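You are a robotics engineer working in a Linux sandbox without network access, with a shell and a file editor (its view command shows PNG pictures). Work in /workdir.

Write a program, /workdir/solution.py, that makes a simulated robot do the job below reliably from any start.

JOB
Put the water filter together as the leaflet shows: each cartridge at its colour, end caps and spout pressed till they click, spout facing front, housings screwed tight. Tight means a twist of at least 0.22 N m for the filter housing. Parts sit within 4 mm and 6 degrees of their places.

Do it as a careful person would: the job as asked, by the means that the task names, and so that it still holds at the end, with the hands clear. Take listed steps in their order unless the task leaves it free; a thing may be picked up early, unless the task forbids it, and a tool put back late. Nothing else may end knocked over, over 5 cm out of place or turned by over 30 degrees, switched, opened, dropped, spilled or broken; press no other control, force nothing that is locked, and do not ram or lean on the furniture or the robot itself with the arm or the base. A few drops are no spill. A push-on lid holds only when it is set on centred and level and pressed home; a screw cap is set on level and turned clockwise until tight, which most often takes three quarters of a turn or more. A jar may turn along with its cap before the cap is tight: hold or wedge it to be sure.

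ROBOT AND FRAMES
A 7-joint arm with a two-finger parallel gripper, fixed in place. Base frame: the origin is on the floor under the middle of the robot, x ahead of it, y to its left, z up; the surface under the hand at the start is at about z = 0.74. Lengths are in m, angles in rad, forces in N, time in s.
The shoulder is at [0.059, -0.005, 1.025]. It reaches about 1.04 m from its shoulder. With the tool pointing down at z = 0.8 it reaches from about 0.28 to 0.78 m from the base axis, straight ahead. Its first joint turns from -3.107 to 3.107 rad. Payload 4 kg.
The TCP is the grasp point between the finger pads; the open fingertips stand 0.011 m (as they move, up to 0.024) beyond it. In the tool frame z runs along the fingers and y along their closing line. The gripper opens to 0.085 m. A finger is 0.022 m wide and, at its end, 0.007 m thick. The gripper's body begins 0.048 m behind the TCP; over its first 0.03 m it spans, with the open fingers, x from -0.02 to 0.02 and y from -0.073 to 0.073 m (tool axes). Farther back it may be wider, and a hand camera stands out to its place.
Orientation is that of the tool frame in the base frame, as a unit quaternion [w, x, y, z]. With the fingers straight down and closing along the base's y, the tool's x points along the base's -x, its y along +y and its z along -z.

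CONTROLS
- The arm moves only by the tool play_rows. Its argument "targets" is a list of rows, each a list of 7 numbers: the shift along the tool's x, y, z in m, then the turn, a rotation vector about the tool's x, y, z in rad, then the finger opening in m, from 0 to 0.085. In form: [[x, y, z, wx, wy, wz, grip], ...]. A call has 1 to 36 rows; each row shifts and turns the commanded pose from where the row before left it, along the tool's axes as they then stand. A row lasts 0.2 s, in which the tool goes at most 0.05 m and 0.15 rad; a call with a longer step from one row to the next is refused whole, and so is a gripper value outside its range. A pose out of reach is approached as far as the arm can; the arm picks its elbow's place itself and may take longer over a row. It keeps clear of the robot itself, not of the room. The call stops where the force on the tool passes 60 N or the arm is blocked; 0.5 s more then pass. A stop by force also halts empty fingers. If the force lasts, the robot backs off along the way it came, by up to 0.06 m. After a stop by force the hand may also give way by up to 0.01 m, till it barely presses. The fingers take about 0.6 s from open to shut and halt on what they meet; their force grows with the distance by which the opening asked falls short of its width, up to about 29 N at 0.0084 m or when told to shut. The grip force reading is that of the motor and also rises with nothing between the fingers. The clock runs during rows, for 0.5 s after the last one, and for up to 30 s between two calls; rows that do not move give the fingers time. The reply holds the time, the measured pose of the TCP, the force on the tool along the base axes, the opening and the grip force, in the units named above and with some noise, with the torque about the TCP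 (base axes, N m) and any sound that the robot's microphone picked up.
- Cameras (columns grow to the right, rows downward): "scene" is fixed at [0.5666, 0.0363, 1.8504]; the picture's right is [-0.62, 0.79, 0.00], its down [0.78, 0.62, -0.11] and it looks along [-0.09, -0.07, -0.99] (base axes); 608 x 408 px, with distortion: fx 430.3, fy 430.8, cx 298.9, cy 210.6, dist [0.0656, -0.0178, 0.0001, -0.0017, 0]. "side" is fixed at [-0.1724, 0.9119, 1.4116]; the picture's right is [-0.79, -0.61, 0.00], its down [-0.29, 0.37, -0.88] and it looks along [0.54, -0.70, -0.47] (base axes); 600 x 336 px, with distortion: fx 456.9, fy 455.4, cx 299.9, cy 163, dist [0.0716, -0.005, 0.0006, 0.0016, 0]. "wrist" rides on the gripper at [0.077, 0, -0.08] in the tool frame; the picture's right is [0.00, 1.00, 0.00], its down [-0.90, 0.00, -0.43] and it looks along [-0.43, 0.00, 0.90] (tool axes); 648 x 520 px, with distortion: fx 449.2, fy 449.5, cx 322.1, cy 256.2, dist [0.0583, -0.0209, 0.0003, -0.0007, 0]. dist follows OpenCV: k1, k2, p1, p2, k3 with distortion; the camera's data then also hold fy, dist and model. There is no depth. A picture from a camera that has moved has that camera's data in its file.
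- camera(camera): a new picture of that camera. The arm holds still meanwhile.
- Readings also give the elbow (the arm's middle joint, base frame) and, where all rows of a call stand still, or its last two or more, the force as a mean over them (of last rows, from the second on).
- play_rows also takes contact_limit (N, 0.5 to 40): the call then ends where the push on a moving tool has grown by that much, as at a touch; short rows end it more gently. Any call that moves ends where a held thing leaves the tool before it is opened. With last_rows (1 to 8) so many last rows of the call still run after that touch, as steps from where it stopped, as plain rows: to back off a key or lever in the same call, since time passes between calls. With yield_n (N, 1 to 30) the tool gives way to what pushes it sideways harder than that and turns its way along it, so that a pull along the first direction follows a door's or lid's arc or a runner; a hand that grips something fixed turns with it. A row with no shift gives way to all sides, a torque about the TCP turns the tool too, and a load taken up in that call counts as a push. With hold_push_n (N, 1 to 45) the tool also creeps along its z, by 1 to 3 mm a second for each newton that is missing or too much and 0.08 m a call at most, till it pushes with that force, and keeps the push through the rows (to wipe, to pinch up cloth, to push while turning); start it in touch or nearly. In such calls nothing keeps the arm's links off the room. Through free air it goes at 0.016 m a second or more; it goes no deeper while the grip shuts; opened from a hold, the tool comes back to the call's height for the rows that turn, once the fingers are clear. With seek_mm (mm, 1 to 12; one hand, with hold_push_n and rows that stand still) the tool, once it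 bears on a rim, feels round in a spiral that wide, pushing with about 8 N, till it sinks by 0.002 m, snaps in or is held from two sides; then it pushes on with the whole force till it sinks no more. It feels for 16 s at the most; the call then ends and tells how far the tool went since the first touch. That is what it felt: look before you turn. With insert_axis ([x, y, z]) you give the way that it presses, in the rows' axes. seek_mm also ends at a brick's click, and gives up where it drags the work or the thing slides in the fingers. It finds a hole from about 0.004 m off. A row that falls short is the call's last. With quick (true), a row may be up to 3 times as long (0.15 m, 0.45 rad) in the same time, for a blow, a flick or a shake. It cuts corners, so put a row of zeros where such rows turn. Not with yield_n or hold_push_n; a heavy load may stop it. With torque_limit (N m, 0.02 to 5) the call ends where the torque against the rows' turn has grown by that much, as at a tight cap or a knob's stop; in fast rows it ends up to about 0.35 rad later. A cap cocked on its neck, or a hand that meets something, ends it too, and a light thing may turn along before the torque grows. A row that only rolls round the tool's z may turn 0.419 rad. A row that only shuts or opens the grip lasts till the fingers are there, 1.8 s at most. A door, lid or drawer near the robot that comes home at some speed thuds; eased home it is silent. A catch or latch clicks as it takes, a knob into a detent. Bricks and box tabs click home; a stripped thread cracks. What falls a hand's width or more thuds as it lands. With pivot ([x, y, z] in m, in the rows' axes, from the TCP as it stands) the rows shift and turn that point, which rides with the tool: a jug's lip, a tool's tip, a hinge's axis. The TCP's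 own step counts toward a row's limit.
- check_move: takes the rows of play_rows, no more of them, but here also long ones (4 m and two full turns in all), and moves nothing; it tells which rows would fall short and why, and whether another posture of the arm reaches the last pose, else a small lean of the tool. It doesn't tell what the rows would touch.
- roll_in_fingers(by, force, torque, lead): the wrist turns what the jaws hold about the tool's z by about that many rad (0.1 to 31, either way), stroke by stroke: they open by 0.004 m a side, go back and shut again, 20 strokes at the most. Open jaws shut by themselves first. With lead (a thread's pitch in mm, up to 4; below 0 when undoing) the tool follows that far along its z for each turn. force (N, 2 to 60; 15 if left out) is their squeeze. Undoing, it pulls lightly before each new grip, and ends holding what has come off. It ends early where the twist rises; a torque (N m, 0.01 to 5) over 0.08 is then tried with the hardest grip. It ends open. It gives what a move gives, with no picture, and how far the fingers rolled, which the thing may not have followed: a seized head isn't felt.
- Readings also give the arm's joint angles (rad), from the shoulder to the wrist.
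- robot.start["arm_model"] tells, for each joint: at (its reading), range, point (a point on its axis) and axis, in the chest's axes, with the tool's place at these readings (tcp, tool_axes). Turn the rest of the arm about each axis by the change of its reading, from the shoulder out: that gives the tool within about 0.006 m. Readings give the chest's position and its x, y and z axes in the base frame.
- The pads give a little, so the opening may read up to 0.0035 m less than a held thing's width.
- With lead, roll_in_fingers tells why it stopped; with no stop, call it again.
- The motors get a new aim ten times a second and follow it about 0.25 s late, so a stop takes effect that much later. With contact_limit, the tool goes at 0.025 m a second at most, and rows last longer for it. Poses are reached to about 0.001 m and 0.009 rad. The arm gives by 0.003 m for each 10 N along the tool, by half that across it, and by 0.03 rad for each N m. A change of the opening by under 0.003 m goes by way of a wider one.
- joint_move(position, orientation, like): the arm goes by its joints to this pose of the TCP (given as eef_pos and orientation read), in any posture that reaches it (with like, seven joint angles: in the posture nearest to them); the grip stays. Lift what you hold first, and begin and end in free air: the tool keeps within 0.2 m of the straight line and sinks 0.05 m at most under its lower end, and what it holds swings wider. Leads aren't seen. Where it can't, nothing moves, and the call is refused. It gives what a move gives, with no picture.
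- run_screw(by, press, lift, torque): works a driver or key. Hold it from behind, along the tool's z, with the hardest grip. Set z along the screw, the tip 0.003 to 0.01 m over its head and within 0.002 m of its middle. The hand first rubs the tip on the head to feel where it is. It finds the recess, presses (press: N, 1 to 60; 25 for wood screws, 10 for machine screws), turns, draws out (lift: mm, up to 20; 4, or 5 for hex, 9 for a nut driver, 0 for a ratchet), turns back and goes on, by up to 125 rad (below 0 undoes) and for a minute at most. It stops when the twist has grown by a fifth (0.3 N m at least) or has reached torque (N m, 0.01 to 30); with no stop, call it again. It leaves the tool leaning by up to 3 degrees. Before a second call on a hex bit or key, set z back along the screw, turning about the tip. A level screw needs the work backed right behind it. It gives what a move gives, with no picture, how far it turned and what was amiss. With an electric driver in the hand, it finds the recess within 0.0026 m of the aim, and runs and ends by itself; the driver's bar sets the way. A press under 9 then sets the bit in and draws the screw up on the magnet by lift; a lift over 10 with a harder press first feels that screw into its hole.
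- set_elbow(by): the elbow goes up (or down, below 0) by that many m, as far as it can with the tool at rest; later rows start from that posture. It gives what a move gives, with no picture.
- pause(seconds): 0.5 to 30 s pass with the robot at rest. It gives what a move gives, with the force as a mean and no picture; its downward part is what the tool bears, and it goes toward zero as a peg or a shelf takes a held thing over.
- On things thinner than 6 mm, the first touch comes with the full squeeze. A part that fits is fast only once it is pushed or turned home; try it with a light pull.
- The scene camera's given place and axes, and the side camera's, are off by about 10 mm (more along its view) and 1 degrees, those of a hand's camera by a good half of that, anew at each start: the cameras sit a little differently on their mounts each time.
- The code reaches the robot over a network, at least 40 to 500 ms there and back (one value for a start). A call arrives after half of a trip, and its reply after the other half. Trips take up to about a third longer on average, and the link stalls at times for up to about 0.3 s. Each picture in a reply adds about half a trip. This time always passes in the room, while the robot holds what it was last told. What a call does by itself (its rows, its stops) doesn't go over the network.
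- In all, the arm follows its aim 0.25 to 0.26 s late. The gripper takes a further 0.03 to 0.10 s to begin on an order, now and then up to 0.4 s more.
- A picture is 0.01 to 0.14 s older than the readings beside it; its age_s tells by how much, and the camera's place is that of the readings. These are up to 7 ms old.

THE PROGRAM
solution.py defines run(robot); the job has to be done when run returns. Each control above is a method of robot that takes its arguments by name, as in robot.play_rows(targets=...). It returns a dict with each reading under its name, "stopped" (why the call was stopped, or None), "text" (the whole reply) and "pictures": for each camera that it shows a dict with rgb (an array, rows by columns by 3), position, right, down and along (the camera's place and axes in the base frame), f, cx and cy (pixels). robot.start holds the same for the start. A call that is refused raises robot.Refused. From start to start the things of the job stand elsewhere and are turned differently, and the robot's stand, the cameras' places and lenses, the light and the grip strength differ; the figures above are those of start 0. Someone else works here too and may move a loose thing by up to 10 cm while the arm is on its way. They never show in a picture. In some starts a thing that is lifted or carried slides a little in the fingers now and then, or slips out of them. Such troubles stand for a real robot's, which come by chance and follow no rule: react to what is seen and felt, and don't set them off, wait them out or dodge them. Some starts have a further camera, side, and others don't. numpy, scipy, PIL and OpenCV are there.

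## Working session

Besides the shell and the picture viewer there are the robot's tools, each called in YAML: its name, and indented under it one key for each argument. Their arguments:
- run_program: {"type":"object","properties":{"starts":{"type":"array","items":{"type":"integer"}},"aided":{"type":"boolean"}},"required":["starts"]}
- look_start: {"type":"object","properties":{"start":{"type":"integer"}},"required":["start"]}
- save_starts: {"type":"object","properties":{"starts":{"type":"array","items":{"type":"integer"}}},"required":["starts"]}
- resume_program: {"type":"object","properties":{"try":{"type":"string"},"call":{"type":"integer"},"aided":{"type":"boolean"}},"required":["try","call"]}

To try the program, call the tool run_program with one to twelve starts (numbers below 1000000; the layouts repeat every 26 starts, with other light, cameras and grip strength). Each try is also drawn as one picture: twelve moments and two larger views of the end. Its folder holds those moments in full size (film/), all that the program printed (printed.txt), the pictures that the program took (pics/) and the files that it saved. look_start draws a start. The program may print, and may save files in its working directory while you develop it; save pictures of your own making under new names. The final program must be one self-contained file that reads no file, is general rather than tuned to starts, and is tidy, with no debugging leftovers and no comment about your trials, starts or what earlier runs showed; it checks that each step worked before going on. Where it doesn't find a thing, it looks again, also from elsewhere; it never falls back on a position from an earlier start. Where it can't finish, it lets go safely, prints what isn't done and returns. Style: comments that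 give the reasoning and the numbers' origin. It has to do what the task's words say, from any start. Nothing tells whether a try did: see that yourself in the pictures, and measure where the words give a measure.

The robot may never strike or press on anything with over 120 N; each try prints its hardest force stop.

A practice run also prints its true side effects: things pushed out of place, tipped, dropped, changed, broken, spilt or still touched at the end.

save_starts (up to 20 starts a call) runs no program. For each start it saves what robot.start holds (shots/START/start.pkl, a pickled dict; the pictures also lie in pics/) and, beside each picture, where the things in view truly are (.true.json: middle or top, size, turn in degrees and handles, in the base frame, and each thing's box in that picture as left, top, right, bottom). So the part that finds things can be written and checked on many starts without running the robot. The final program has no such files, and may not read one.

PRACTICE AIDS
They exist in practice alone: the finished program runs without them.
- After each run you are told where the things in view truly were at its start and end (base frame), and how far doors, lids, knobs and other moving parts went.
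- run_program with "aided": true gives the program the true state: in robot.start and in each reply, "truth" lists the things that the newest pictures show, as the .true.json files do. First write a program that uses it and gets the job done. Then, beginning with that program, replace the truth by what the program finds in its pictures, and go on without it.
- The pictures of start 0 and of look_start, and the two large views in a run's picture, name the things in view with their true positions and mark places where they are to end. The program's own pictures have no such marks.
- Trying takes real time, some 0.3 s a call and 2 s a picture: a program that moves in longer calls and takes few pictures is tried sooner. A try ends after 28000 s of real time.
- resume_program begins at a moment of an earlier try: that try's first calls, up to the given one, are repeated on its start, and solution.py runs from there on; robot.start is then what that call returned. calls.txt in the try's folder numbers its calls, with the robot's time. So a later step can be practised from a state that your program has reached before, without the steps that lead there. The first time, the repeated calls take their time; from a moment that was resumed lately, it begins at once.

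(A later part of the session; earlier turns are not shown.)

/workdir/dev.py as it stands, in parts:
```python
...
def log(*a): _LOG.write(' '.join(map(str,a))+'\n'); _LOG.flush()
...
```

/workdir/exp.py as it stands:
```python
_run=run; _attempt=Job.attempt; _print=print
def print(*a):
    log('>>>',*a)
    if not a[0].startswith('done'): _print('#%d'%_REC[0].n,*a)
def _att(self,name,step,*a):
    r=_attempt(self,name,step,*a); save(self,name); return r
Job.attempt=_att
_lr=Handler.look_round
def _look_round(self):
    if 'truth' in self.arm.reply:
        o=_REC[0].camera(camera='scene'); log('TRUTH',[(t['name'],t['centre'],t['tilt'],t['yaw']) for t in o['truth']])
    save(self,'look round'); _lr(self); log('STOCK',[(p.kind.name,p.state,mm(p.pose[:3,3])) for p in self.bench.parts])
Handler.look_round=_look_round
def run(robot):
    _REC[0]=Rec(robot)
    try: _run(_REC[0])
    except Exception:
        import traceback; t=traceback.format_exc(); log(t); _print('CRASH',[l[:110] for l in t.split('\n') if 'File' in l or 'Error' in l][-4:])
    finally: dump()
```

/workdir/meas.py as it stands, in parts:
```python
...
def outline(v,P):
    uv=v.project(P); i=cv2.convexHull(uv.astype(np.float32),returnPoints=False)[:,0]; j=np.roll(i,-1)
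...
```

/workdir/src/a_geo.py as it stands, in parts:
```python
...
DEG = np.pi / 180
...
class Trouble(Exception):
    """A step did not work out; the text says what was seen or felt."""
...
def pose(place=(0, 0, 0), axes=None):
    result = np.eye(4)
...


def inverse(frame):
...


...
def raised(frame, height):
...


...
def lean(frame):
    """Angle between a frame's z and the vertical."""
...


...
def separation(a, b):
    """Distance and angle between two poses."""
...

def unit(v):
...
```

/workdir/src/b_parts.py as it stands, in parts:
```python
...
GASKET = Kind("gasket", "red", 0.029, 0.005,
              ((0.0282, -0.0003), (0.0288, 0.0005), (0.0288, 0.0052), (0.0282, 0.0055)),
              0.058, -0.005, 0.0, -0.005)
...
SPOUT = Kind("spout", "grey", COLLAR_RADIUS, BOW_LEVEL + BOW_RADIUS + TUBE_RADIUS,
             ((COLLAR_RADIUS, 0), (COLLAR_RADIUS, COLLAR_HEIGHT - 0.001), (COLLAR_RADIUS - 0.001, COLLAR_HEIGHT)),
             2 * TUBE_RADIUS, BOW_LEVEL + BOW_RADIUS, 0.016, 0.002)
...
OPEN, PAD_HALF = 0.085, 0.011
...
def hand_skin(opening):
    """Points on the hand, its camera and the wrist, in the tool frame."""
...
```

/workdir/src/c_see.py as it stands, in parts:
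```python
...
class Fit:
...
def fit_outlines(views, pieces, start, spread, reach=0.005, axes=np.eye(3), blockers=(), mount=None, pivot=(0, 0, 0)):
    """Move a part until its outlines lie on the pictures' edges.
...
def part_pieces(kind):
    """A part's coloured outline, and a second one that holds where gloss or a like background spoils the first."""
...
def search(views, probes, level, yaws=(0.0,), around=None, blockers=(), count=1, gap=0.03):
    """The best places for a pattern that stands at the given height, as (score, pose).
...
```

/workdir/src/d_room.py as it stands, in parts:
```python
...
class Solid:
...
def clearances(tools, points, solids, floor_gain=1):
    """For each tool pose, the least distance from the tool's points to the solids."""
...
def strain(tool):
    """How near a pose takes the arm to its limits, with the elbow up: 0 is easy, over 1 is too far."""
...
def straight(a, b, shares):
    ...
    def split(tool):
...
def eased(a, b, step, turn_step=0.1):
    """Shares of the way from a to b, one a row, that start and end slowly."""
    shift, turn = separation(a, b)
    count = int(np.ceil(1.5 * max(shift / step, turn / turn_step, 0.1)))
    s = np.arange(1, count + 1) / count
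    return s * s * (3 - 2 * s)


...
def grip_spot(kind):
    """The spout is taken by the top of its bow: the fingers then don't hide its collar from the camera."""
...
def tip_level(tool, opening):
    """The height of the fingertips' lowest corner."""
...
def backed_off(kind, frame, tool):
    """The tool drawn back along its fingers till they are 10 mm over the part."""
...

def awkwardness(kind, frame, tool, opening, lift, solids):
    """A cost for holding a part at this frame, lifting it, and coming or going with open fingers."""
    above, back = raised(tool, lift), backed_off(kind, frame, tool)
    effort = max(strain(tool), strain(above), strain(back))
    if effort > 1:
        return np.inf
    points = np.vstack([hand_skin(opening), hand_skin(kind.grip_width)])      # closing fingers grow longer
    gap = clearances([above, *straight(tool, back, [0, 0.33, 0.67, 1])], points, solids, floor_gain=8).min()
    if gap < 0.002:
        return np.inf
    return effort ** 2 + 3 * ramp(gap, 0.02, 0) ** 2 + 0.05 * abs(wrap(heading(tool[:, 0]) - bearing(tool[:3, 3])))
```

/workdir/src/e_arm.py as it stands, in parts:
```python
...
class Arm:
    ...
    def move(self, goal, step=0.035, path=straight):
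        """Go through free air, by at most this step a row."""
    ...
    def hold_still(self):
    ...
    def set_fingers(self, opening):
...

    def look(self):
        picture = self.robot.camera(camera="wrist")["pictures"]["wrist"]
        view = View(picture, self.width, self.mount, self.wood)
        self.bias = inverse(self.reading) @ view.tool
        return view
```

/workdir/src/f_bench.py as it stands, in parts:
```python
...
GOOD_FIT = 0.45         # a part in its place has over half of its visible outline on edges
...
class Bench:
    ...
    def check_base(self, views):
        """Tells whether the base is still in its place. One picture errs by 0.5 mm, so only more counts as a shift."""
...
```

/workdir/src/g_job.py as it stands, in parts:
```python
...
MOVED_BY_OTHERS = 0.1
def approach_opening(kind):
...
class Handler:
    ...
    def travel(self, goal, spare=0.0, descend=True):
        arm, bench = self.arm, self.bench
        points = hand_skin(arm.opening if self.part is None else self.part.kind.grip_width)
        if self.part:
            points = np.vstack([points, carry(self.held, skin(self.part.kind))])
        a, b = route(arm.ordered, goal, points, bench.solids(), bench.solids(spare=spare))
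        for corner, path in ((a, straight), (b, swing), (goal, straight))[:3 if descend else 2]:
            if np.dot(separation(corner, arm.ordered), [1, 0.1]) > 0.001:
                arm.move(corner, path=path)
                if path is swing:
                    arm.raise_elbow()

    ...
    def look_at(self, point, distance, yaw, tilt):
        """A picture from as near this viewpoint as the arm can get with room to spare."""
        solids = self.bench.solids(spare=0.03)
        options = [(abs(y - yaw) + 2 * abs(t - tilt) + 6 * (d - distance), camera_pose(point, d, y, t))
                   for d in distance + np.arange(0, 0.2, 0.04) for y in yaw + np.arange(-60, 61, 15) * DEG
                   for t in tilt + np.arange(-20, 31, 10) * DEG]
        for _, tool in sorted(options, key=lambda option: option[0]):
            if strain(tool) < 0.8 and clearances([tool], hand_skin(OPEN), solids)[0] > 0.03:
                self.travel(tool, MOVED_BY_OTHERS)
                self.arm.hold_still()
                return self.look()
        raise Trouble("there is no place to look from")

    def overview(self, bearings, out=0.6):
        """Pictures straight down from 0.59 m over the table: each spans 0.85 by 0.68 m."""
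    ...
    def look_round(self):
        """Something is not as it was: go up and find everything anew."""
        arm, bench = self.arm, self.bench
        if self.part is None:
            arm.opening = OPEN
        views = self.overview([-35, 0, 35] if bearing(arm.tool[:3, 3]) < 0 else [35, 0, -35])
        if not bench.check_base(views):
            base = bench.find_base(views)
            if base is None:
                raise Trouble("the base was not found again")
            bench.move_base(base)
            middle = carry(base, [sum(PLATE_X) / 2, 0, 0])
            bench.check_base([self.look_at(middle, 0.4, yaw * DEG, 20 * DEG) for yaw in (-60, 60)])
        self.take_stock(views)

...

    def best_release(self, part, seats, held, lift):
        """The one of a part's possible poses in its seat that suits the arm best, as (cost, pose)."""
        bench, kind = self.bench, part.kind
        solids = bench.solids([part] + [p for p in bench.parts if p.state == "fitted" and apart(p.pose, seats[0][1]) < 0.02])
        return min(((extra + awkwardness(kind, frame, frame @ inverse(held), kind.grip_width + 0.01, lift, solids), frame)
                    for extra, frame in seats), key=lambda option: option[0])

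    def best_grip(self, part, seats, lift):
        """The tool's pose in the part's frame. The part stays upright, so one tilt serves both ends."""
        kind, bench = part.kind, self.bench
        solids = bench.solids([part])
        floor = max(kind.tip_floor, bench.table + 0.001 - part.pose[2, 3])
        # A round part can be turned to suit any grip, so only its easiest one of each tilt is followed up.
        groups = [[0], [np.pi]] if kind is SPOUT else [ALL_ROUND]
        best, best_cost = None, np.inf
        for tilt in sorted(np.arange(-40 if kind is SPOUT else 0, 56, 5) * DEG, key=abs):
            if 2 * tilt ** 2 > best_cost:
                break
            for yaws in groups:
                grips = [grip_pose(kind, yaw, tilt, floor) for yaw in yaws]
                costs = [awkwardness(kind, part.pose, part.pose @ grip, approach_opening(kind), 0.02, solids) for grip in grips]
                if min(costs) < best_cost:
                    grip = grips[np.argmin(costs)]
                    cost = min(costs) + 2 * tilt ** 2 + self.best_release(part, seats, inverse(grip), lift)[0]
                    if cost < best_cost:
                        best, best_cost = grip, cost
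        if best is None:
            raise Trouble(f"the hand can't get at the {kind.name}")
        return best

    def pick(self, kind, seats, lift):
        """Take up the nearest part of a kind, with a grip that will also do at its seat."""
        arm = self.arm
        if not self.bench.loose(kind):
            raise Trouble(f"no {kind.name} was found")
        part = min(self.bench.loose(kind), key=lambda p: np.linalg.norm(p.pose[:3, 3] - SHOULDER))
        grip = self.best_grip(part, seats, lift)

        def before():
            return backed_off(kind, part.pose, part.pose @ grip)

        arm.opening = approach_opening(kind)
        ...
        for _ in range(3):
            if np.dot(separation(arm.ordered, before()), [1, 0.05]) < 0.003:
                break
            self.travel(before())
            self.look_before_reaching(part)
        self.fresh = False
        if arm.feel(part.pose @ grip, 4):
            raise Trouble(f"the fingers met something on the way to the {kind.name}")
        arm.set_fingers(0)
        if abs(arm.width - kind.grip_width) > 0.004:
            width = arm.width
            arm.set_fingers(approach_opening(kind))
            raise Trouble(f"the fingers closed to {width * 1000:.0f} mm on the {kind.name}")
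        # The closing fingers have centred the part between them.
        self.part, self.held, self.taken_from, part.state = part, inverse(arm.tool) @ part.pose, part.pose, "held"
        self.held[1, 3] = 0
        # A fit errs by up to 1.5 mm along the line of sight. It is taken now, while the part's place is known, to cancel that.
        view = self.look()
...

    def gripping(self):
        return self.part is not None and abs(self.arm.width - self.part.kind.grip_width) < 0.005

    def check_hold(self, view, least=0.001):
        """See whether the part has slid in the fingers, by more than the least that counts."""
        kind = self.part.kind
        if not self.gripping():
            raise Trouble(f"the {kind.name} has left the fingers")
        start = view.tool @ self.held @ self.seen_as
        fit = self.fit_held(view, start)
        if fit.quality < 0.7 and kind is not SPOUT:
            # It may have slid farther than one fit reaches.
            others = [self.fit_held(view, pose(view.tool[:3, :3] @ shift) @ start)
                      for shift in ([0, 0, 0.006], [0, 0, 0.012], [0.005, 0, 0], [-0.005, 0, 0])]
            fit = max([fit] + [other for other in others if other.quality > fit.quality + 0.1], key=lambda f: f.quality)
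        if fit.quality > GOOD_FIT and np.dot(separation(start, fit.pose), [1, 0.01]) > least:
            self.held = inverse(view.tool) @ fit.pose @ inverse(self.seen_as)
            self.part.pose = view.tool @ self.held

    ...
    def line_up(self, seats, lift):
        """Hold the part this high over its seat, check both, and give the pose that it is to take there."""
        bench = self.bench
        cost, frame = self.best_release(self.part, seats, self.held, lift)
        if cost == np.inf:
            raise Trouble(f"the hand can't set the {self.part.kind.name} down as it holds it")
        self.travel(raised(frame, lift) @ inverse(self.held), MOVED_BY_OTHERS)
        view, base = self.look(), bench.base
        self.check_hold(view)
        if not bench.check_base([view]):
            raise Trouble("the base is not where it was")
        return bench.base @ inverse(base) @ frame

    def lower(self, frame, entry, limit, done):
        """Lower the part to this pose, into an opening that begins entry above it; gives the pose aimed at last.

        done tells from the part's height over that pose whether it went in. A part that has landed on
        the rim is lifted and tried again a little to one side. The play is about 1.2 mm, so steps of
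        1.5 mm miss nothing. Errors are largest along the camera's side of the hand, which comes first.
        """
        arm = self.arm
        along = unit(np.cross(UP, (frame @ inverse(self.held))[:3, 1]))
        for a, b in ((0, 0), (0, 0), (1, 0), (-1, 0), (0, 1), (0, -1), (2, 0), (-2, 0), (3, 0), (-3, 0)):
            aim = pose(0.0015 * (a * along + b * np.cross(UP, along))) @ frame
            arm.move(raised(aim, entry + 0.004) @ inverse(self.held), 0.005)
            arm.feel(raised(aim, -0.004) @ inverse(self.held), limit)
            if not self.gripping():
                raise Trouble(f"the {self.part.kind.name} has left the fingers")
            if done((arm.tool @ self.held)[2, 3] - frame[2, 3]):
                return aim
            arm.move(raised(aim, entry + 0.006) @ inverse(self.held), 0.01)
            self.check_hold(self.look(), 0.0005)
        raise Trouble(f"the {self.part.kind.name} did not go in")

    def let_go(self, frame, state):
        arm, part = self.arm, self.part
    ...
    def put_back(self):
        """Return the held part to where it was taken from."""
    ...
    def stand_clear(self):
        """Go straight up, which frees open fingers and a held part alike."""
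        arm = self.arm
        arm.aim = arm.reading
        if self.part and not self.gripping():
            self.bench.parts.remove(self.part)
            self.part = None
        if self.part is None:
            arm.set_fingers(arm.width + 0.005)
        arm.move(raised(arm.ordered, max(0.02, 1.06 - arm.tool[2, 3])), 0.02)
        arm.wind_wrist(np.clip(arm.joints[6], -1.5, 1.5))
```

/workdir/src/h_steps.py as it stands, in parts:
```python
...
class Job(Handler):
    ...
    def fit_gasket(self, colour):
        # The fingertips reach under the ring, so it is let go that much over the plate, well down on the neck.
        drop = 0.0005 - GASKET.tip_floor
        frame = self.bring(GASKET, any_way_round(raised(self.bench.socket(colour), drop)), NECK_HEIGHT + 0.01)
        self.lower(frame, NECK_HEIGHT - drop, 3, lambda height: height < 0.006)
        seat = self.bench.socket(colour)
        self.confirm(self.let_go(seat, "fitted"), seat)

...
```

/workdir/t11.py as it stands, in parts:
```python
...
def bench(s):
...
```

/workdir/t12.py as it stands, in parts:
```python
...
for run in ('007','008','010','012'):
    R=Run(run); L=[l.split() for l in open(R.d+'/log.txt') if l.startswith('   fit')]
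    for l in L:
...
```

```bash
cd /workdir && cat > sub.py <<'E'
def sub(f,a,b):
    f='src/'+f if not f.startswith('/') else f
    s=open(f).read(); assert s.count(a)==1,(f,a,s.count(a)); open(f,'w').write(s.replace(a,b))
def between(f,a,b,new):
    f='src/'+f; s=open(f).read(); i=s.index(a); j=s.index(b,i) if b else len(s); open(f,'w').write(s[:i]+new+s[j:])
A,B,C,D,E,F,G,H='a_geo.py b_parts.py c_see.py d_room.py e_arm.py f_bench.py g_job.py h_steps.py'.split()
E
python3 - <<'EOF'
from sub import *
sub(D,'''def awkwardness(kind, frame, tool, opening, lift, solids):
    """A cost for holding a part at this frame, lifting it, and coming or going with open fingers."""
    above, back = raised(tool, lift), backed_off(kind, frame, tool)
    effort = max(strain(tool), strain(above), strain(back))
    if effort > 1:
        return np.inf
    points = np.vstack([hand_skin(opening), hand_skin(kind.grip_width)])      # closing fingers grow longer
    gap = clearances([above, *straight(tool, back, [0, 0.33, 0.67, 1])], points, solids, floor_gain=8).min()
    if gap < 0.002:
        return np.inf
''','''def awkwardness(kind, frame, tool, opening, lift, solids, slack=0.0):
    """A cost for holding a part at this frame, lifting it, and coming or going with open fingers.

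    A plan is made without slack, so that it is still allowed with it when things turn out a little different.
    """
    tool = raised(tool, 0.005 * slack)
    above, back = raised(tool, lift), backed_off(kind, frame, tool)
    effort = max(strain(tool), strain(above), strain(back))
    if effort > 1 + 0.1 * slack:
        return np.inf
    points = np.vstack([hand_skin(opening), hand_skin(kind.grip_width)])      # closing fingers grow longer
    gap = clearances([above, *straight(tool, back, [0, 0.33, 0.67, 1])], points, solids, floor_gain=8).min()
    if gap < 0.002 * (1 - slack):
        return np.inf
''')
sub(D,"count = int(np.ceil(1.5 * max(shift / step, turn / turn_step, 0.1)))","count = 1 + int(np.ceil(1.5 * max(shift / step, turn / turn_step)))")
sub(E,'''    def look(self):
''','''    def look(self):
        self.hold_still()       # a picture is older than its pose, so the arm has to be quite at rest
''')
sub(G,'''                self.arm.hold_still()
''','')
sub(G,'''    def best_release(self, part, seats, held, lift):''','''    def best_release(self, part, seats, held, lift, slack=1.0):''')
sub(G,'''kind.grip_width + 0.01, lift, solids), frame)''','''kind.grip_width + 0.01, lift, solids, slack), frame)''')
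sub(G,'''self.best_release(part, seats, inverse(grip), lift)[0]''','''self.best_release(part, seats, inverse(grip), lift, 0.0)[0]''')
between(G,'''        arm.set_fingers(0)
        if abs(arm.width - kind.grip_width) > 0.004:''','    def gripping(self):','''        self.grasp(part)
        arm.move(raised(arm.ordered, 0.02), 0.01)

    def grasp(self, part):
        """Close on a part. The finger that touches first may rock a light one, which is then let down and taken again."""
        arm, kind, standing = self.arm, part.kind, part.pose
        for _ in range(3):
            arm.set_fingers(kind.grip_width + 0.005)
            arm.set_fingers(0)
            if abs(arm.width - kind.grip_width) > 0.004:
                width = arm.width
                arm.set_fingers(approach_opening(kind))
                raise Trouble(f"the fingers closed to {width * 1000:.0f} mm on the {kind.name}")
            view = self.look()
            held = inverse(view.tool) @ standing
            held[1, 3] = 0      # the fingers have centred it
            fit = self.fit_held(view, kind, view.tool @ held)
            error = inverse(view.tool @ held) @ fit.pose
            if lean(error) < 2.5 * DEG or kind is not GASKET:
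                break
        self.part, self.held, self.seen_as, self.taken_from, part.state = part, held, np.eye(4), standing, "held"
        if fit.quality > GOOD_FIT and kind is GASKET:
            self.held = held @ error
        elif fit.quality > GOOD_FIT and kind is not SPOUT and np.linalg.norm(error[:3, 3]) < 0.0025:
            # A fit errs by up to 1.5 mm along the line of sight. It is taken now, while the part's place is known, to cancel that.
            self.seen_as = error

    def fit_held(self, view, kind, start):
        """The pads leave a part free in their own plane; a thin ring can also tip. The spout's collar tells how it swings, but not how deep."""
        spread = [0, 0, 0, 0.02, 0.03, 0] if kind is SPOUT else [0.002, 0.0005, 0.003, 0.1 if kind is GASKET else 0, 0.03, 0]
        fit = fit_outlines([view], part_pieces(kind), start, spread, 0.003, view.tool[:3, :3], pivot=grip_spot(kind))
        # Farther than this it has caught some other outline.
        shift, turn = separation(start, fit.pose)
        return fit if shift < 0.015 and turn < 20 * DEG else Fit(start, 0.0, fit.seen)

''')
sub(G,"fit = self.fit_held(view, start)","fit = self.fit_held(view, kind, start)")
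sub(G,"others = [self.fit_held(view, pose(","others = [self.fit_held(view, kind, pose(")
between(G,'''        bench = self.bench
        cost, frame = self.best_release(self.part, seats''','    def lower(self','''        bench, first = self.bench, self.bench.base
        for _ in range(4):
            held, base = self.held, bench.base
            cost, frame = self.best_release(self.part, [(extra, base @ inverse(first) @ seat) for extra, seat in seats], held, lift)
            if cost == np.inf:
                break
            self.travel(raised(frame, lift) @ inverse(held), MOVED_BY_OTHERS)
            view = self.look()
            self.check_hold(view)
            if not bench.check_base([view]):
                raise Trouble("the base is not where it was")
            if np.dot(separation(held, self.held), [1, 0.05]) < 0.005:
                return bench.base @ inverse(base) @ frame
        raise Trouble(f"the hand can't set the {self.part.kind.name} down as it holds it")

''')
sub(G,'''        arm = self.arm
        along = unit(''','''        arm, held = self.arm, self.held
        along = unit(''')
sub(G,'''            self.check_hold(self.look(), 0.0005)
''','''            self.check_hold(self.look(), 0.0005)
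            if np.dot(separation(held, self.held), [1, 0.05]) > 0.01:
                break
''')
sub(G,'''        arm.move(raised(arm.ordered, max(0.02, 1.06 - arm.tool[2, 3])), 0.02)
''','''        lowest = tip_level(arm.tool, arm.width) if self.part is None else (arm.tool @ self.held)[2, 3]
        arm.move(raised(arm.ordered, max(0.01, self.bench.table + 0.16 - lowest)), 0.02)
''')
sub(G,'''        if self.part is None:
            arm.opening = OPEN
        views = self.overview([-35''','''        if self.part:
            self.put_back()
        arm.opening = OPEN
        views = self.overview([-35''')
sub(H,"drop = 0.0005 - GASKET.tip_floor","drop = 0.001 - GASKET.tip_floor")
EOF
./build.sh dev.py exp.py
cat > st.py <<'E'
"""st.py run: one-line summaries per start"""
import sys,glob,re
for d in sorted(glob.glob('runs/%s_*'%sys.argv[1]),key=lambda d:int(d.split('start')[1])):
    L=open(d+'/log.txt').read().split('\n'); n=0; out=[]
    for l in L:
        if l.startswith('#'): n=int(l.split()[0][1:])
        if re.search(sys.argv[2],l): out.append('%d:%s'%(n,re.sub(r' at=\[[^]]*\]|fit_|seen=|, ',lambda m:',' if m.group(0)==', ' else '',l.strip())[:int(sys.argv[3]) if len(sys.argv)>3 else 200]))
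    print(d[5:],*out,sep='\n  ')
E
```

```text
(no output)
```

run_program:
  starts: [1,2,3,0]
  aided: true

```text
start 1: the program ran to its end; ended at 504 s after 272 calls; force stops 0; side effects: none; picture: runs/017_start1/film.png
truly, at the start (base frame, m): water filter base middle [0.576, 0.058, 0.763], turned -95.0 degrees; housing gasket middle [0.44, 0.494, 0.758], turned -72.0 degrees; sediment cartridge middle [0.678, 0.361, 0.786], turned -88.0 degrees; housing gasket middle [0.466, 0.413, 0.758], turned -72.0 degrees; carbon cartridge middle [0.658, 0.513, 0.786], turned -98.0 degrees; housing gasket middle [0.493, 0.332, 0.758], turned -72.0 degrees; mineral cartridge middle [0.717, 0.287, 0.786], turned -117.0 degrees; cartridge end cap middle [0.712, 0.416, 0.747], turned -95.0 degrees; filter housing middle [0.447, -0.178, 0.795], turned -80.0 degrees; cartridge end cap middle [0.589, 0.406, 0.747], turned -104.0 degrees; filter housing middle [0.589, -0.3, 0.795], turned -71.0 degrees; cartridge end cap middle [0.601, 0.307, 0.747], turned -99.0 degrees; filter housing middle [0.561, -0.17, 0.795], turned -120.0 degrees; filter spout middle [0.707, -0.327, 0.831], turned -126.0 degrees; water filter leaflet middle [0.81, -0.012, 0.873], turned -77.0 degrees; spout block middle [0.719, -0.336, 0.752], turned -126.0 degrees
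truly, at the end (base frame, m): water filter base middle [0.576, 0.058, 0.763], turned -95.0 degrees; housing gasket middle [0.569, -0.018, 0.77], turned -77.0 degrees; sediment cartridge middle [0.585, 0.157, 0.814], turned -64.0 degrees; housing gasket middle [0.578, 0.069, 0.77], turned -61.0 degrees; carbon cartridge middle [0.658, 0.513, 0.786], turned -98.0 degrees; housing gasket middle [0.585, 0.157, 0.77], turned -108.0 degrees; mineral cartridge middle [0.717, 0.287, 0.786], turned -117.0 degrees; cartridge end cap middle [0.712, 0.416, 0.747], turned -95.0 degrees; filter housing middle [0.447, -0.178, 0.795], turned -80.0 degrees; cartridge end cap middle [0.589, 0.406, 0.747], turned -104.0 degrees; filter housing middle [0.589, -0.3, 0.795], turned -71.0 degrees; cartridge end cap middle [0.601, 0.307, 0.747], turned -99.0 degrees; filter housing middle [0.561, -0.17, 0.795], turned -120.0 degrees; filter spout middle [0.707, -0.327, 0.831], turned -126.0 degrees
#137 cartridge at the white label: the white cartridge does not sit in its place
#169 cartridge at the white label: no white cartridge was found
#200 cartridge at the white label: no white cartridge was found
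#233 cartridge at the white label: no white cartridge was found
#266 cartridge at the white label: no white cartridge was found
#272 NOT done: cartridge at the white label, cartridge at the black label, cartridge at the green label, end cap at the white label, end cap at the black label, end cap at the green label, housing at the white label, housing at the black label, housing at the green label, spout

start 2: the program ran to its end; ended at 481 s after 271 calls; force stops 0; side effects: none; picture: runs/017_start2/film.png
truly, at the start (base frame, m): water filter base middle [0.555, 0.03, 0.763], turned 9.0 degrees; housing gasket middle [0.479, 0.445, 0.758], turned -82.0 degrees; sediment cartridge middle [0.761, 0.315, 0.786], turned -108.0 degrees; housing gasket middle [0.491, 0.361, 0.758], turned -82.0 degrees; carbon cartridge middle [0.698, 0.424, 0.786], turned -104.0 degrees; housing gasket middle [0.504, 0.277, 0.758], turned -82.0 degrees; mineral cartridge middle [0.677, 0.246, 0.786], turned -127.0 degrees; cartridge end cap middle [0.597, 0.392, 0.747], turned -169.0 degrees; filter housing middle [0.556, -0.169, 0.795], turned -24.0 degrees; cartridge end cap middle [0.67, 0.319, 0.747], turned -99.0 degrees; filter housing middle [0.508, -0.319, 0.795], turned -140.0 degrees; cartridge end cap middle [0.595, 0.31, 0.747], turned -112.0 degrees; filter housing middle [0.651, -0.138, 0.795], turned -71.0 degrees; filter spout middle [0.71, -0.412, 0.831], turned -112.0 degrees; gasket rest middle [0.491, 0.361, 0.748], turned -82.0 degrees
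truly, at the end (base frame, m): water filter base middle [0.555, 0.03, 0.763], turned 9.0 degrees; housing gasket middle [0.63, 0.042, 0.77], turned -102.0 degrees; sediment cartridge middle [0.456, 0.013, 0.814], turned -81.0 degrees; housing gasket middle [0.543, 0.028, 0.77], turned -118.0 degrees; carbon cartridge middle [0.698, 0.424, 0.786], turned -104.0 degrees; housing gasket middle [0.456, 0.014, 0.77], turned -58.0 degrees; mineral cartridge middle [0.677, 0.246, 0.786], turned -127.0 degrees; cartridge end cap middle [0.597, 0.392, 0.747], turned -169.0 degrees; filter housing middle [0.556, -0.169, 0.795], turned -24.0 degrees; cartridge end cap middle [0.67, 0.319, 0.747], turned -99.0 degrees; filter housing middle [0.508, -0.319, 0.795], turned -140.0 degrees; cartridge end cap middle [0.595, 0.31, 0.747], turned -112.0 degrees; filter housing middle [0.651, -0.138, 0.795], turned -71.0 degrees; filter spout middle [0.71, -0.412, 0.831], turned -112.0 degrees
#127 cartridge at the white label: the white cartridge does not sit in its place
#158 cartridge at the white label: no white cartridge was found
#192 cartridge at the white label: no white cartridge was found
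#227 cartridge at the white label: no white cartridge was found
#265 cartridge at the white label: no white cartridge was found
#271 NOT done: cartridge at the white label, cartridge at the black label, cartridge at the green label, end cap at the white label, end cap at the black label, end cap at the green label, housing at the white label, housing at the black label, housing at the green label, spout

start 3: the program ran to its end; ended at 461 s after 267 calls; force stops 0; side effects: none; picture: runs/017_start3/film.png
truly, at the start (base frame, m): water filter base middle [0.482, -0.014, 0.763], turned 43.0 degrees; housing gasket middle [0.472, 0.393, 0.758], turned -77.0 degrees; sediment cartridge middle [0.793, 0.174, 0.786], turned -58.0 degrees; housing gasket middle [0.491, 0.31, 0.758], turned -77.0 degrees; carbon cartridge middle [0.86, 0.304, 0.786], turned -127.0 degrees; housing gasket middle [0.511, 0.227, 0.758], turned -77.0 degrees; mineral cartridge middle [0.709, 0.197, 0.786], turned -23.0 degrees; cartridge end cap middle [0.609, 0.368, 0.747], turned -79.0 degrees; filter housing middle [0.488, -0.242, 0.795], turned -54.0 degrees; cartridge end cap middle [0.608, 0.192, 0.747], turned -85.0 degrees; filter housing middle [0.567, -0.359, 0.795], turned -106.0 degrees; cartridge end cap middle [0.701, 0.134, 0.747], turned -78.0 degrees; filter housing middle [0.6, -0.252, 0.795], turned -103.0 degrees; filter spout middle [0.645, -0.478, 0.831], turned -96.0 degrees; spout block middle [0.659, -0.479, 0.752], turned -96.0 degrees
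truly, at the end (base frame, m): water filter base middle [0.482, -0.014, 0.763], turned 43.0 degrees; housing gasket middle [0.537, 0.038, 0.77], turned -108.0 degrees; sediment cartridge middle [0.409, -0.084, 0.814], turned -30.0 degrees; housing gasket middle [0.473, -0.022, 0.77], turned -62.0 degrees; carbon cartridge middle [0.86, 0.304, 0.786], turned -127.0 degrees; housing gasket middle [0.409, -0.083, 0.77], turned -139.0 degrees; mineral cartridge middle [0.709, 0.197, 0.786], turned -23.0 degrees; cartridge end cap middle [0.609, 0.368, 0.747], turned -79.0 degrees; filter housing middle [0.488, -0.242, 0.795], turned -54.0 degrees; cartridge end cap middle [0.608, 0.192, 0.747], turned -85.0 degrees; filter housing middle [0.567, -0.359, 0.795], turned -106.0 degrees; cartridge end cap middle [0.701, 0.134, 0.747], turned -78.0 degrees; filter housing middle [0.6, -0.252, 0.795], turned -103.0 degrees; filter spout middle [0.645, -0.478, 0.831], turned -96.0 degrees
#125 cartridge at the white label: the white cartridge does not sit in its place
#156 cartridge at the white label: no white cartridge was found
#189 cartridge at the white label: no white cartridge was found
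#226 cartridge at the white label: no white cartridge was found
#261 cartridge at the white label: no white cartridge was found
#267 NOT done: cartridge at the white label, cartridge at the black label, cartridge at the green label, end cap at the white label, end cap at the black label, end cap at the green label, housing at the white label, housing at the black label, housing at the green label, spout

start 0: the program ran to its end; ended at 980 s after 385 calls; force stops 0; side effects: none; picture: runs/017_start0/film.png
truly, at the start (base frame, m): water filter base middle [0.431, 0.007, 0.763], turned -8.0 degrees; housing gasket middle [0.427, 0.345, 0.758], turned -70.0 degrees; sediment cartridge middle [0.681, 0.256, 0.786], turned -94.0 degrees; housing gasket middle [0.456, 0.265, 0.758], turned -70.0 degrees; carbon cartridge middle [0.667, 0.319, 0.786], turned -47.0 degrees; housing gasket middle [0.484, 0.185, 0.758], turned -70.0 degrees; mineral cartridge middle [0.692, 0.114, 0.786], turned -93.0 degrees; cartridge end cap middle [0.579, 0.313, 0.747], turned -100.0 degrees; filter housing middle [0.416, -0.346, 0.795], turned 97.0 degrees; cartridge end cap middle [0.676, 0.192, 0.747], turned -75.0 degrees; filter housing middle [0.536, -0.393, 0.795], turned -69.0 degrees; cartridge end cap middle [0.606, 0.195, 0.747], turned -101.0 degrees; filter housing middle [0.657, -0.373, 0.795], turned -99.0 degrees; filter spout middle [0.65, -0.515, 0.831], turned -83.0 degrees; spout block middle [0.665, -0.514, 0.752], turned -83.0 degrees
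truly, at the end (base frame, m): water filter base middle [0.431, 0.006, 0.763], turned -8.0 degrees; housing gasket middle [0.506, -0.003, 0.77], turned -109.0 degrees; sediment cartridge middle [0.332, 0.02, 0.814], turned 93.0 degrees; housing gasket middle [0.419, 0.008, 0.77], turned -78.0 degrees; carbon cartridge middle [0.419, 0.007, 0.814], turned -130.0 degrees; housing gasket middle [0.331, 0.019, 0.77], turned -3.0 degrees; mineral cartridge middle [0.506, -0.004, 0.814], turned -116.0 degrees; cartridge end cap middle [0.419, 0.007, 0.86], turned -122.0 degrees; filter housing middle [0.332, 0.019, 0.828], turned 145.0 degrees; cartridge end cap middle [0.506, -0.004, 0.86], turned -98.0 degrees; filter housing middle [0.419, 0.008, 0.828], turned -27.0 degrees; cartridge end cap middle [0.332, 0.02, 0.86], turned -107.0 degrees; filter housing middle [0.506, -0.004, 0.828], turned -88.0 degrees; filter spout middle [0.568, -0.04, 0.854], turned -7.0 degrees; water filter leaflet middle [0.887, -0.188, 0.873], turned -88.0 degrees; gasket rest middle [0.456, 0.265, 0.748], turned -70.0 degrees
#385 the filter is assembled
```

```bash
cd /workdir && python3 st.py 017 'confirm |<grasp|>>> [^d]' 130 | grep -v "hold_still\|camera\| move<" | cut -c1-140 | head -90
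```

```text
017_start0
  30:fit 10 held<grasp red q=0.96 0.76 d=[0.4,0.1,-1.2] r=[-2.34,-1.17,0.0]
  34:fit 11 held<grasp red q=0.93 0.75 d=[0.2,-0.1,0.1] r=[-0.32,-0.21,0.0]
  47:fit 14 standing<confirm red q=0.68 1.00 d=[-0.1,-0.2,0.5] r=[0.0,0.0,0.0]
  59:fit 23 held<grasp red q=0.99 0.75 d=[0.3,-0.2,-1.8] r=[3.47,1.8,0.0]
  63:fit 24 held<grasp red q=0.99 0.75 d=[0.2,0.0,-0.6] r=[-1.19,-0.35,0.0]
  75:fit 27 standing<confirm red q=0.66 1.00 d=[0.4,0.6,0.3] r=[0.0,0.0,0.0]
  87:fit 32 held<grasp red q=0.99 0.73 d=[0.5,0.2,-1.6] r=[-2.66,0.03,0.0]
  91:fit 33 held<grasp red q=0.98 0.73 d=[0.4,-0.0,-0.7] r=[0.81,0.18,0.0]
  103:fit 36 standing<confirm red q=0.65 1.00 d=[0.7,0.5,0.5] r=[0.0,0.0,0.0]
  115:fit 49 held<grasp white q=0.82 0.80 d=[0.1,0.0,0.3] r=[-0.0,0.21,0.0]
  128:fit 52 standing<confirm white q=0.47 1.00 d=[0.0,-0.1,-0.7] r=[0.0,0.0,0.0]
  140:fit 61 held<grasp black q=0.92 0.79 d=[-0.0,-0.0,0.5] r=[-0.0,0.44,-0.0]
  152:fit 64 standing<confirm black q=0.85 1.00 d=[-0.6,0.2,-0.4] r=[0.0,0.0,0.0]
  164:fit 71 held<grasp green q=0.81 0.80 d=[-0.1,-0.1,1.0] r=[0.0,0.41,0.0]
  176:fit 74 standing<confirm green q=0.78 1.00 d=[-0.7,0.6,-0.3] r=[0.0,0.0,0.0]
  188:fit 81 held<grasp yellow q=0.78 0.66 d=[0.4,0.0,-1.3] r=[0.0,-0.84,0.0]
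  200:fit 84 standing<confirm yellow q=0.78 1.00 d=[-0.2,0.6,0.9] r=[0.0,0.0,0.0]
  212:fit 89 held<grasp yellow q=0.80 0.76 d=[0.8,-0.0,-1.3] r=[0.0,-0.71,0.0]
  224:fit 92 standing<confirm yellow q=0.81 1.00 d=[1.3,-0.9,1.3] r=[0.0,0.0,0.0]
  236:fit 95 held<grasp yellow q=0.79 0.76 d=[0.6,0.0,-1.2] r=[0.0,-0.52,-0.0]
  248:fit 98 standing<confirm yellow q=0.81 1.00 d=[0.5,-0.6,1.4] r=[0.0,0.0,0.0]
  256:fit 101 held<grasp blue q=0.54 0.76 d=[-0.2,0.4,0.2] r=[0.0,0.21,-0.0]
  282:fit 109 standing<confirm blue q=0.59 1.00 d=[-0.0,-0.1,-0.1] r=[0.0,0.0,0.0]
  297:fit 116 held<grasp blue q=0.64 0.78 d=[-0.5,0.7,0.4] r=[-0.0,0.17,-0.0]
  320:fit 124 standing<confirm blue q=0.64 0.80 d=[0.1,-0.1,-0.1] r=[0.0,0.0,0.0]
  332:fit 129 held<grasp blue q=0.60 0.74 d=[-0.7,0.4,0.6] r=[-0.0,-0.12,-0.0]
  355:fit 137 standing<confirm blue q=0.65 0.80 d=[0.1,-0.5,-0.2] r=[0.0,0.0,0.0]
  369:fit 140 held<grasp any q=0.61 1.00 d=[0.8,-1.0,-0.3] r=[0.38,0.3,0.0]
  385:>>> the filter is assembled
017_start1
  33:fit 10 held<grasp red q=0.96 0.76 d=[-0.5,0.1,-1.2] r=[-2.57,-1.39,-0.0]
  37:fit 11 held<grasp red q=0.94 0.75 d=[-0.6,-0.1,0.1] r=[-0.08,-0.15,-0.0]
  49:fit 14 standing<confirm red q=0.63 1.00 d=[0.1,-0.3,0.3] r=[0.0,0.0,0.0]
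  61:fit 23 held<grasp red q=1.00 0.75 d=[-0.3,-0.2,-1.0] r=[2.51,0.0,0.0]
  65:fit 24 held<grasp red q=0.99 0.75 d=[-0.4,-0.1,-0.5] r=[1.15,0.05,-0.0]
  77:fit 27 standing<confirm red q=0.65 1.00 d=[0.8,-0.7,0.1] r=[0.0,0.0,0.0]
  89:fit 32 held<grasp red q=0.99 0.72 d=[0.0,0.1,-0.9] r=[-2.25,-0.25,0.0]
  106:fit 36 standing<confirm red q=0.65 1.00 d=[0.4,0.5,0.2] r=[0.0,0.0,0.0]
  118:fit 49 held<grasp white q=0.89 0.79 d=[-0.8,0.1,0.9] r=[0.0,0.1,-0.0]
  130:fit 52 standing<confirm white q=0.39 1.00 d=[-0.1,0.0,-0.2] r=[0.0,0.0,0.0]
  137:fit 53 standing<confirm white q=0.33 1.00 d=[0.1,-0.0,-0.2] r=[0.0,0.0,0.0]
  137:>>> cartridge at the white label: the white cartridge does not sit in its place
  169:>>> cartridge at the white label: no white cartridge was found
  200:>>> cartridge at the white label: no white cartridge was found
  233:>>> cartridge at the white label: no white cartridge was found
  266:>>> cartridge at the white label: no white cartridge was found
  272:>>> NOT done: cartridge at the white label,cartridge at the black label,cartridge at the green label,end cap at the white label,en
017_start2
  36:fit 11 held<grasp red q=0.99 0.76 d=[0.4,0.1,-0.6] r=[-1.12,0.68,0.0]
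  48:fit 14 standing<confirm red q=0.65 1.00 d=[-0.3,-0.2,0.6] r=[0.0,0.0,0.0]
  60:fit 25 held<grasp red q=0.99 0.78 d=[0.3,-0.1,-0.8] r=[0.81,0.25,0.0]
  72:fit 28 standing<confirm red q=0.65 1.00 d=[0.4,-0.1,0.4] r=[0.0,0.0,0.0]
  84:fit 35 held<grasp red q=0.95 0.75 d=[0.1,-0.1,-0.6] r=[0.97,0.38,0.0]
  96:fit 38 standing<confirm red q=0.64 1.00 d=[0.7,0.3,0.6] r=[0.0,0.0,0.0]
  108:fit 51 held<grasp white q=0.82 0.79 d=[-0.7,0.1,0.6] r=[0.0,0.27,0.0]
  121:fit 54 standing<confirm white q=0.40 1.00 d=[-1.5,-3.3,-7.8] r=[0.0,0.0,0.0]
  127:fit 55 standing<confirm white q=0.35 1.00 d=[-0.2,-0.8,0.6] r=[0.0,0.0,0.0]
  127:>>> cartridge at the white label: the white cartridge does not sit in its place
  158:>>> cartridge at the white label: no white cartridge was found
  192:>>> cartridge at the white label: no white cartridge was found
  227:>>> cartridge at the white label: no white cartridge was found
  265:>>> cartridge at the white label: no white cartridge was found
  271:>>> NOT done: cartridge at the white label,cartridge at the black label,cartridge at the green label,end cap at the white label,en
017_start3
  31:fit 10 held<grasp red q=0.98 0.74 d=[0.1,0.2,-1.5] r=[-3.91,0.12,0.0]
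  35:fit 11 held<grasp red q=1.00 0.75 d=[0.0,-0.1,-0.5] r=[1.3,0.07,-0.0]
  47:fit 14 standing<confirm red q=0.65 1.00 d=[-0.5,0.4,0.3] r=[0.0,0.0,0.0]
  59:fit 23 held<grasp red q=0.96 0.75 d=[-0.1,0.1,-0.2] r=[-1.0,0.29,0.0]
  71:fit 26 standing<confirm red q=0.63 1.00 d=[0.3,0.5,0.0] r=[0.0,0.0,0.0]
  83:fit 31 held<grasp red q=0.98 0.75 d=[0.1,0.0,-0.4] r=[-1.17,-0.3,-0.0]
  95:fit 34 standing<confirm red q=0.64 1.00 d=[0.2,0.2,0.1] r=[0.0,0.0,0.0]
  107:fit 45 held<grasp white q=0.66 0.81 d=[-1.5,0.3,3.0] r=[-0.0,1.34,-0.0]
  119:fit 48 standing<confirm white q=0.33 1.00 d=[-0.1,-0.9,-1.6] r=[0.0,0.0,0.0]
  125:fit 49 standing<confirm white q=0.33 1.00 d=[-0.1,-0.6,-0.2] r=[0.0,0.0,0.0]
  125:>>> cartridge at the white label: the white cartridge does not sit in its place
  156:>>> cartridge at the white label: no white cartridge was found
  189:>>> cartridge at the white label: no white cartridge was found
  226:>>> cartridge at the white label: no white cartridge was found
  261:>>> cartridge at the white label: no white cartridge was found
  267:>>> NOT done: cartridge at the white label,cartridge at the black label,cartridge at the green label,end cap at the white label,en
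```

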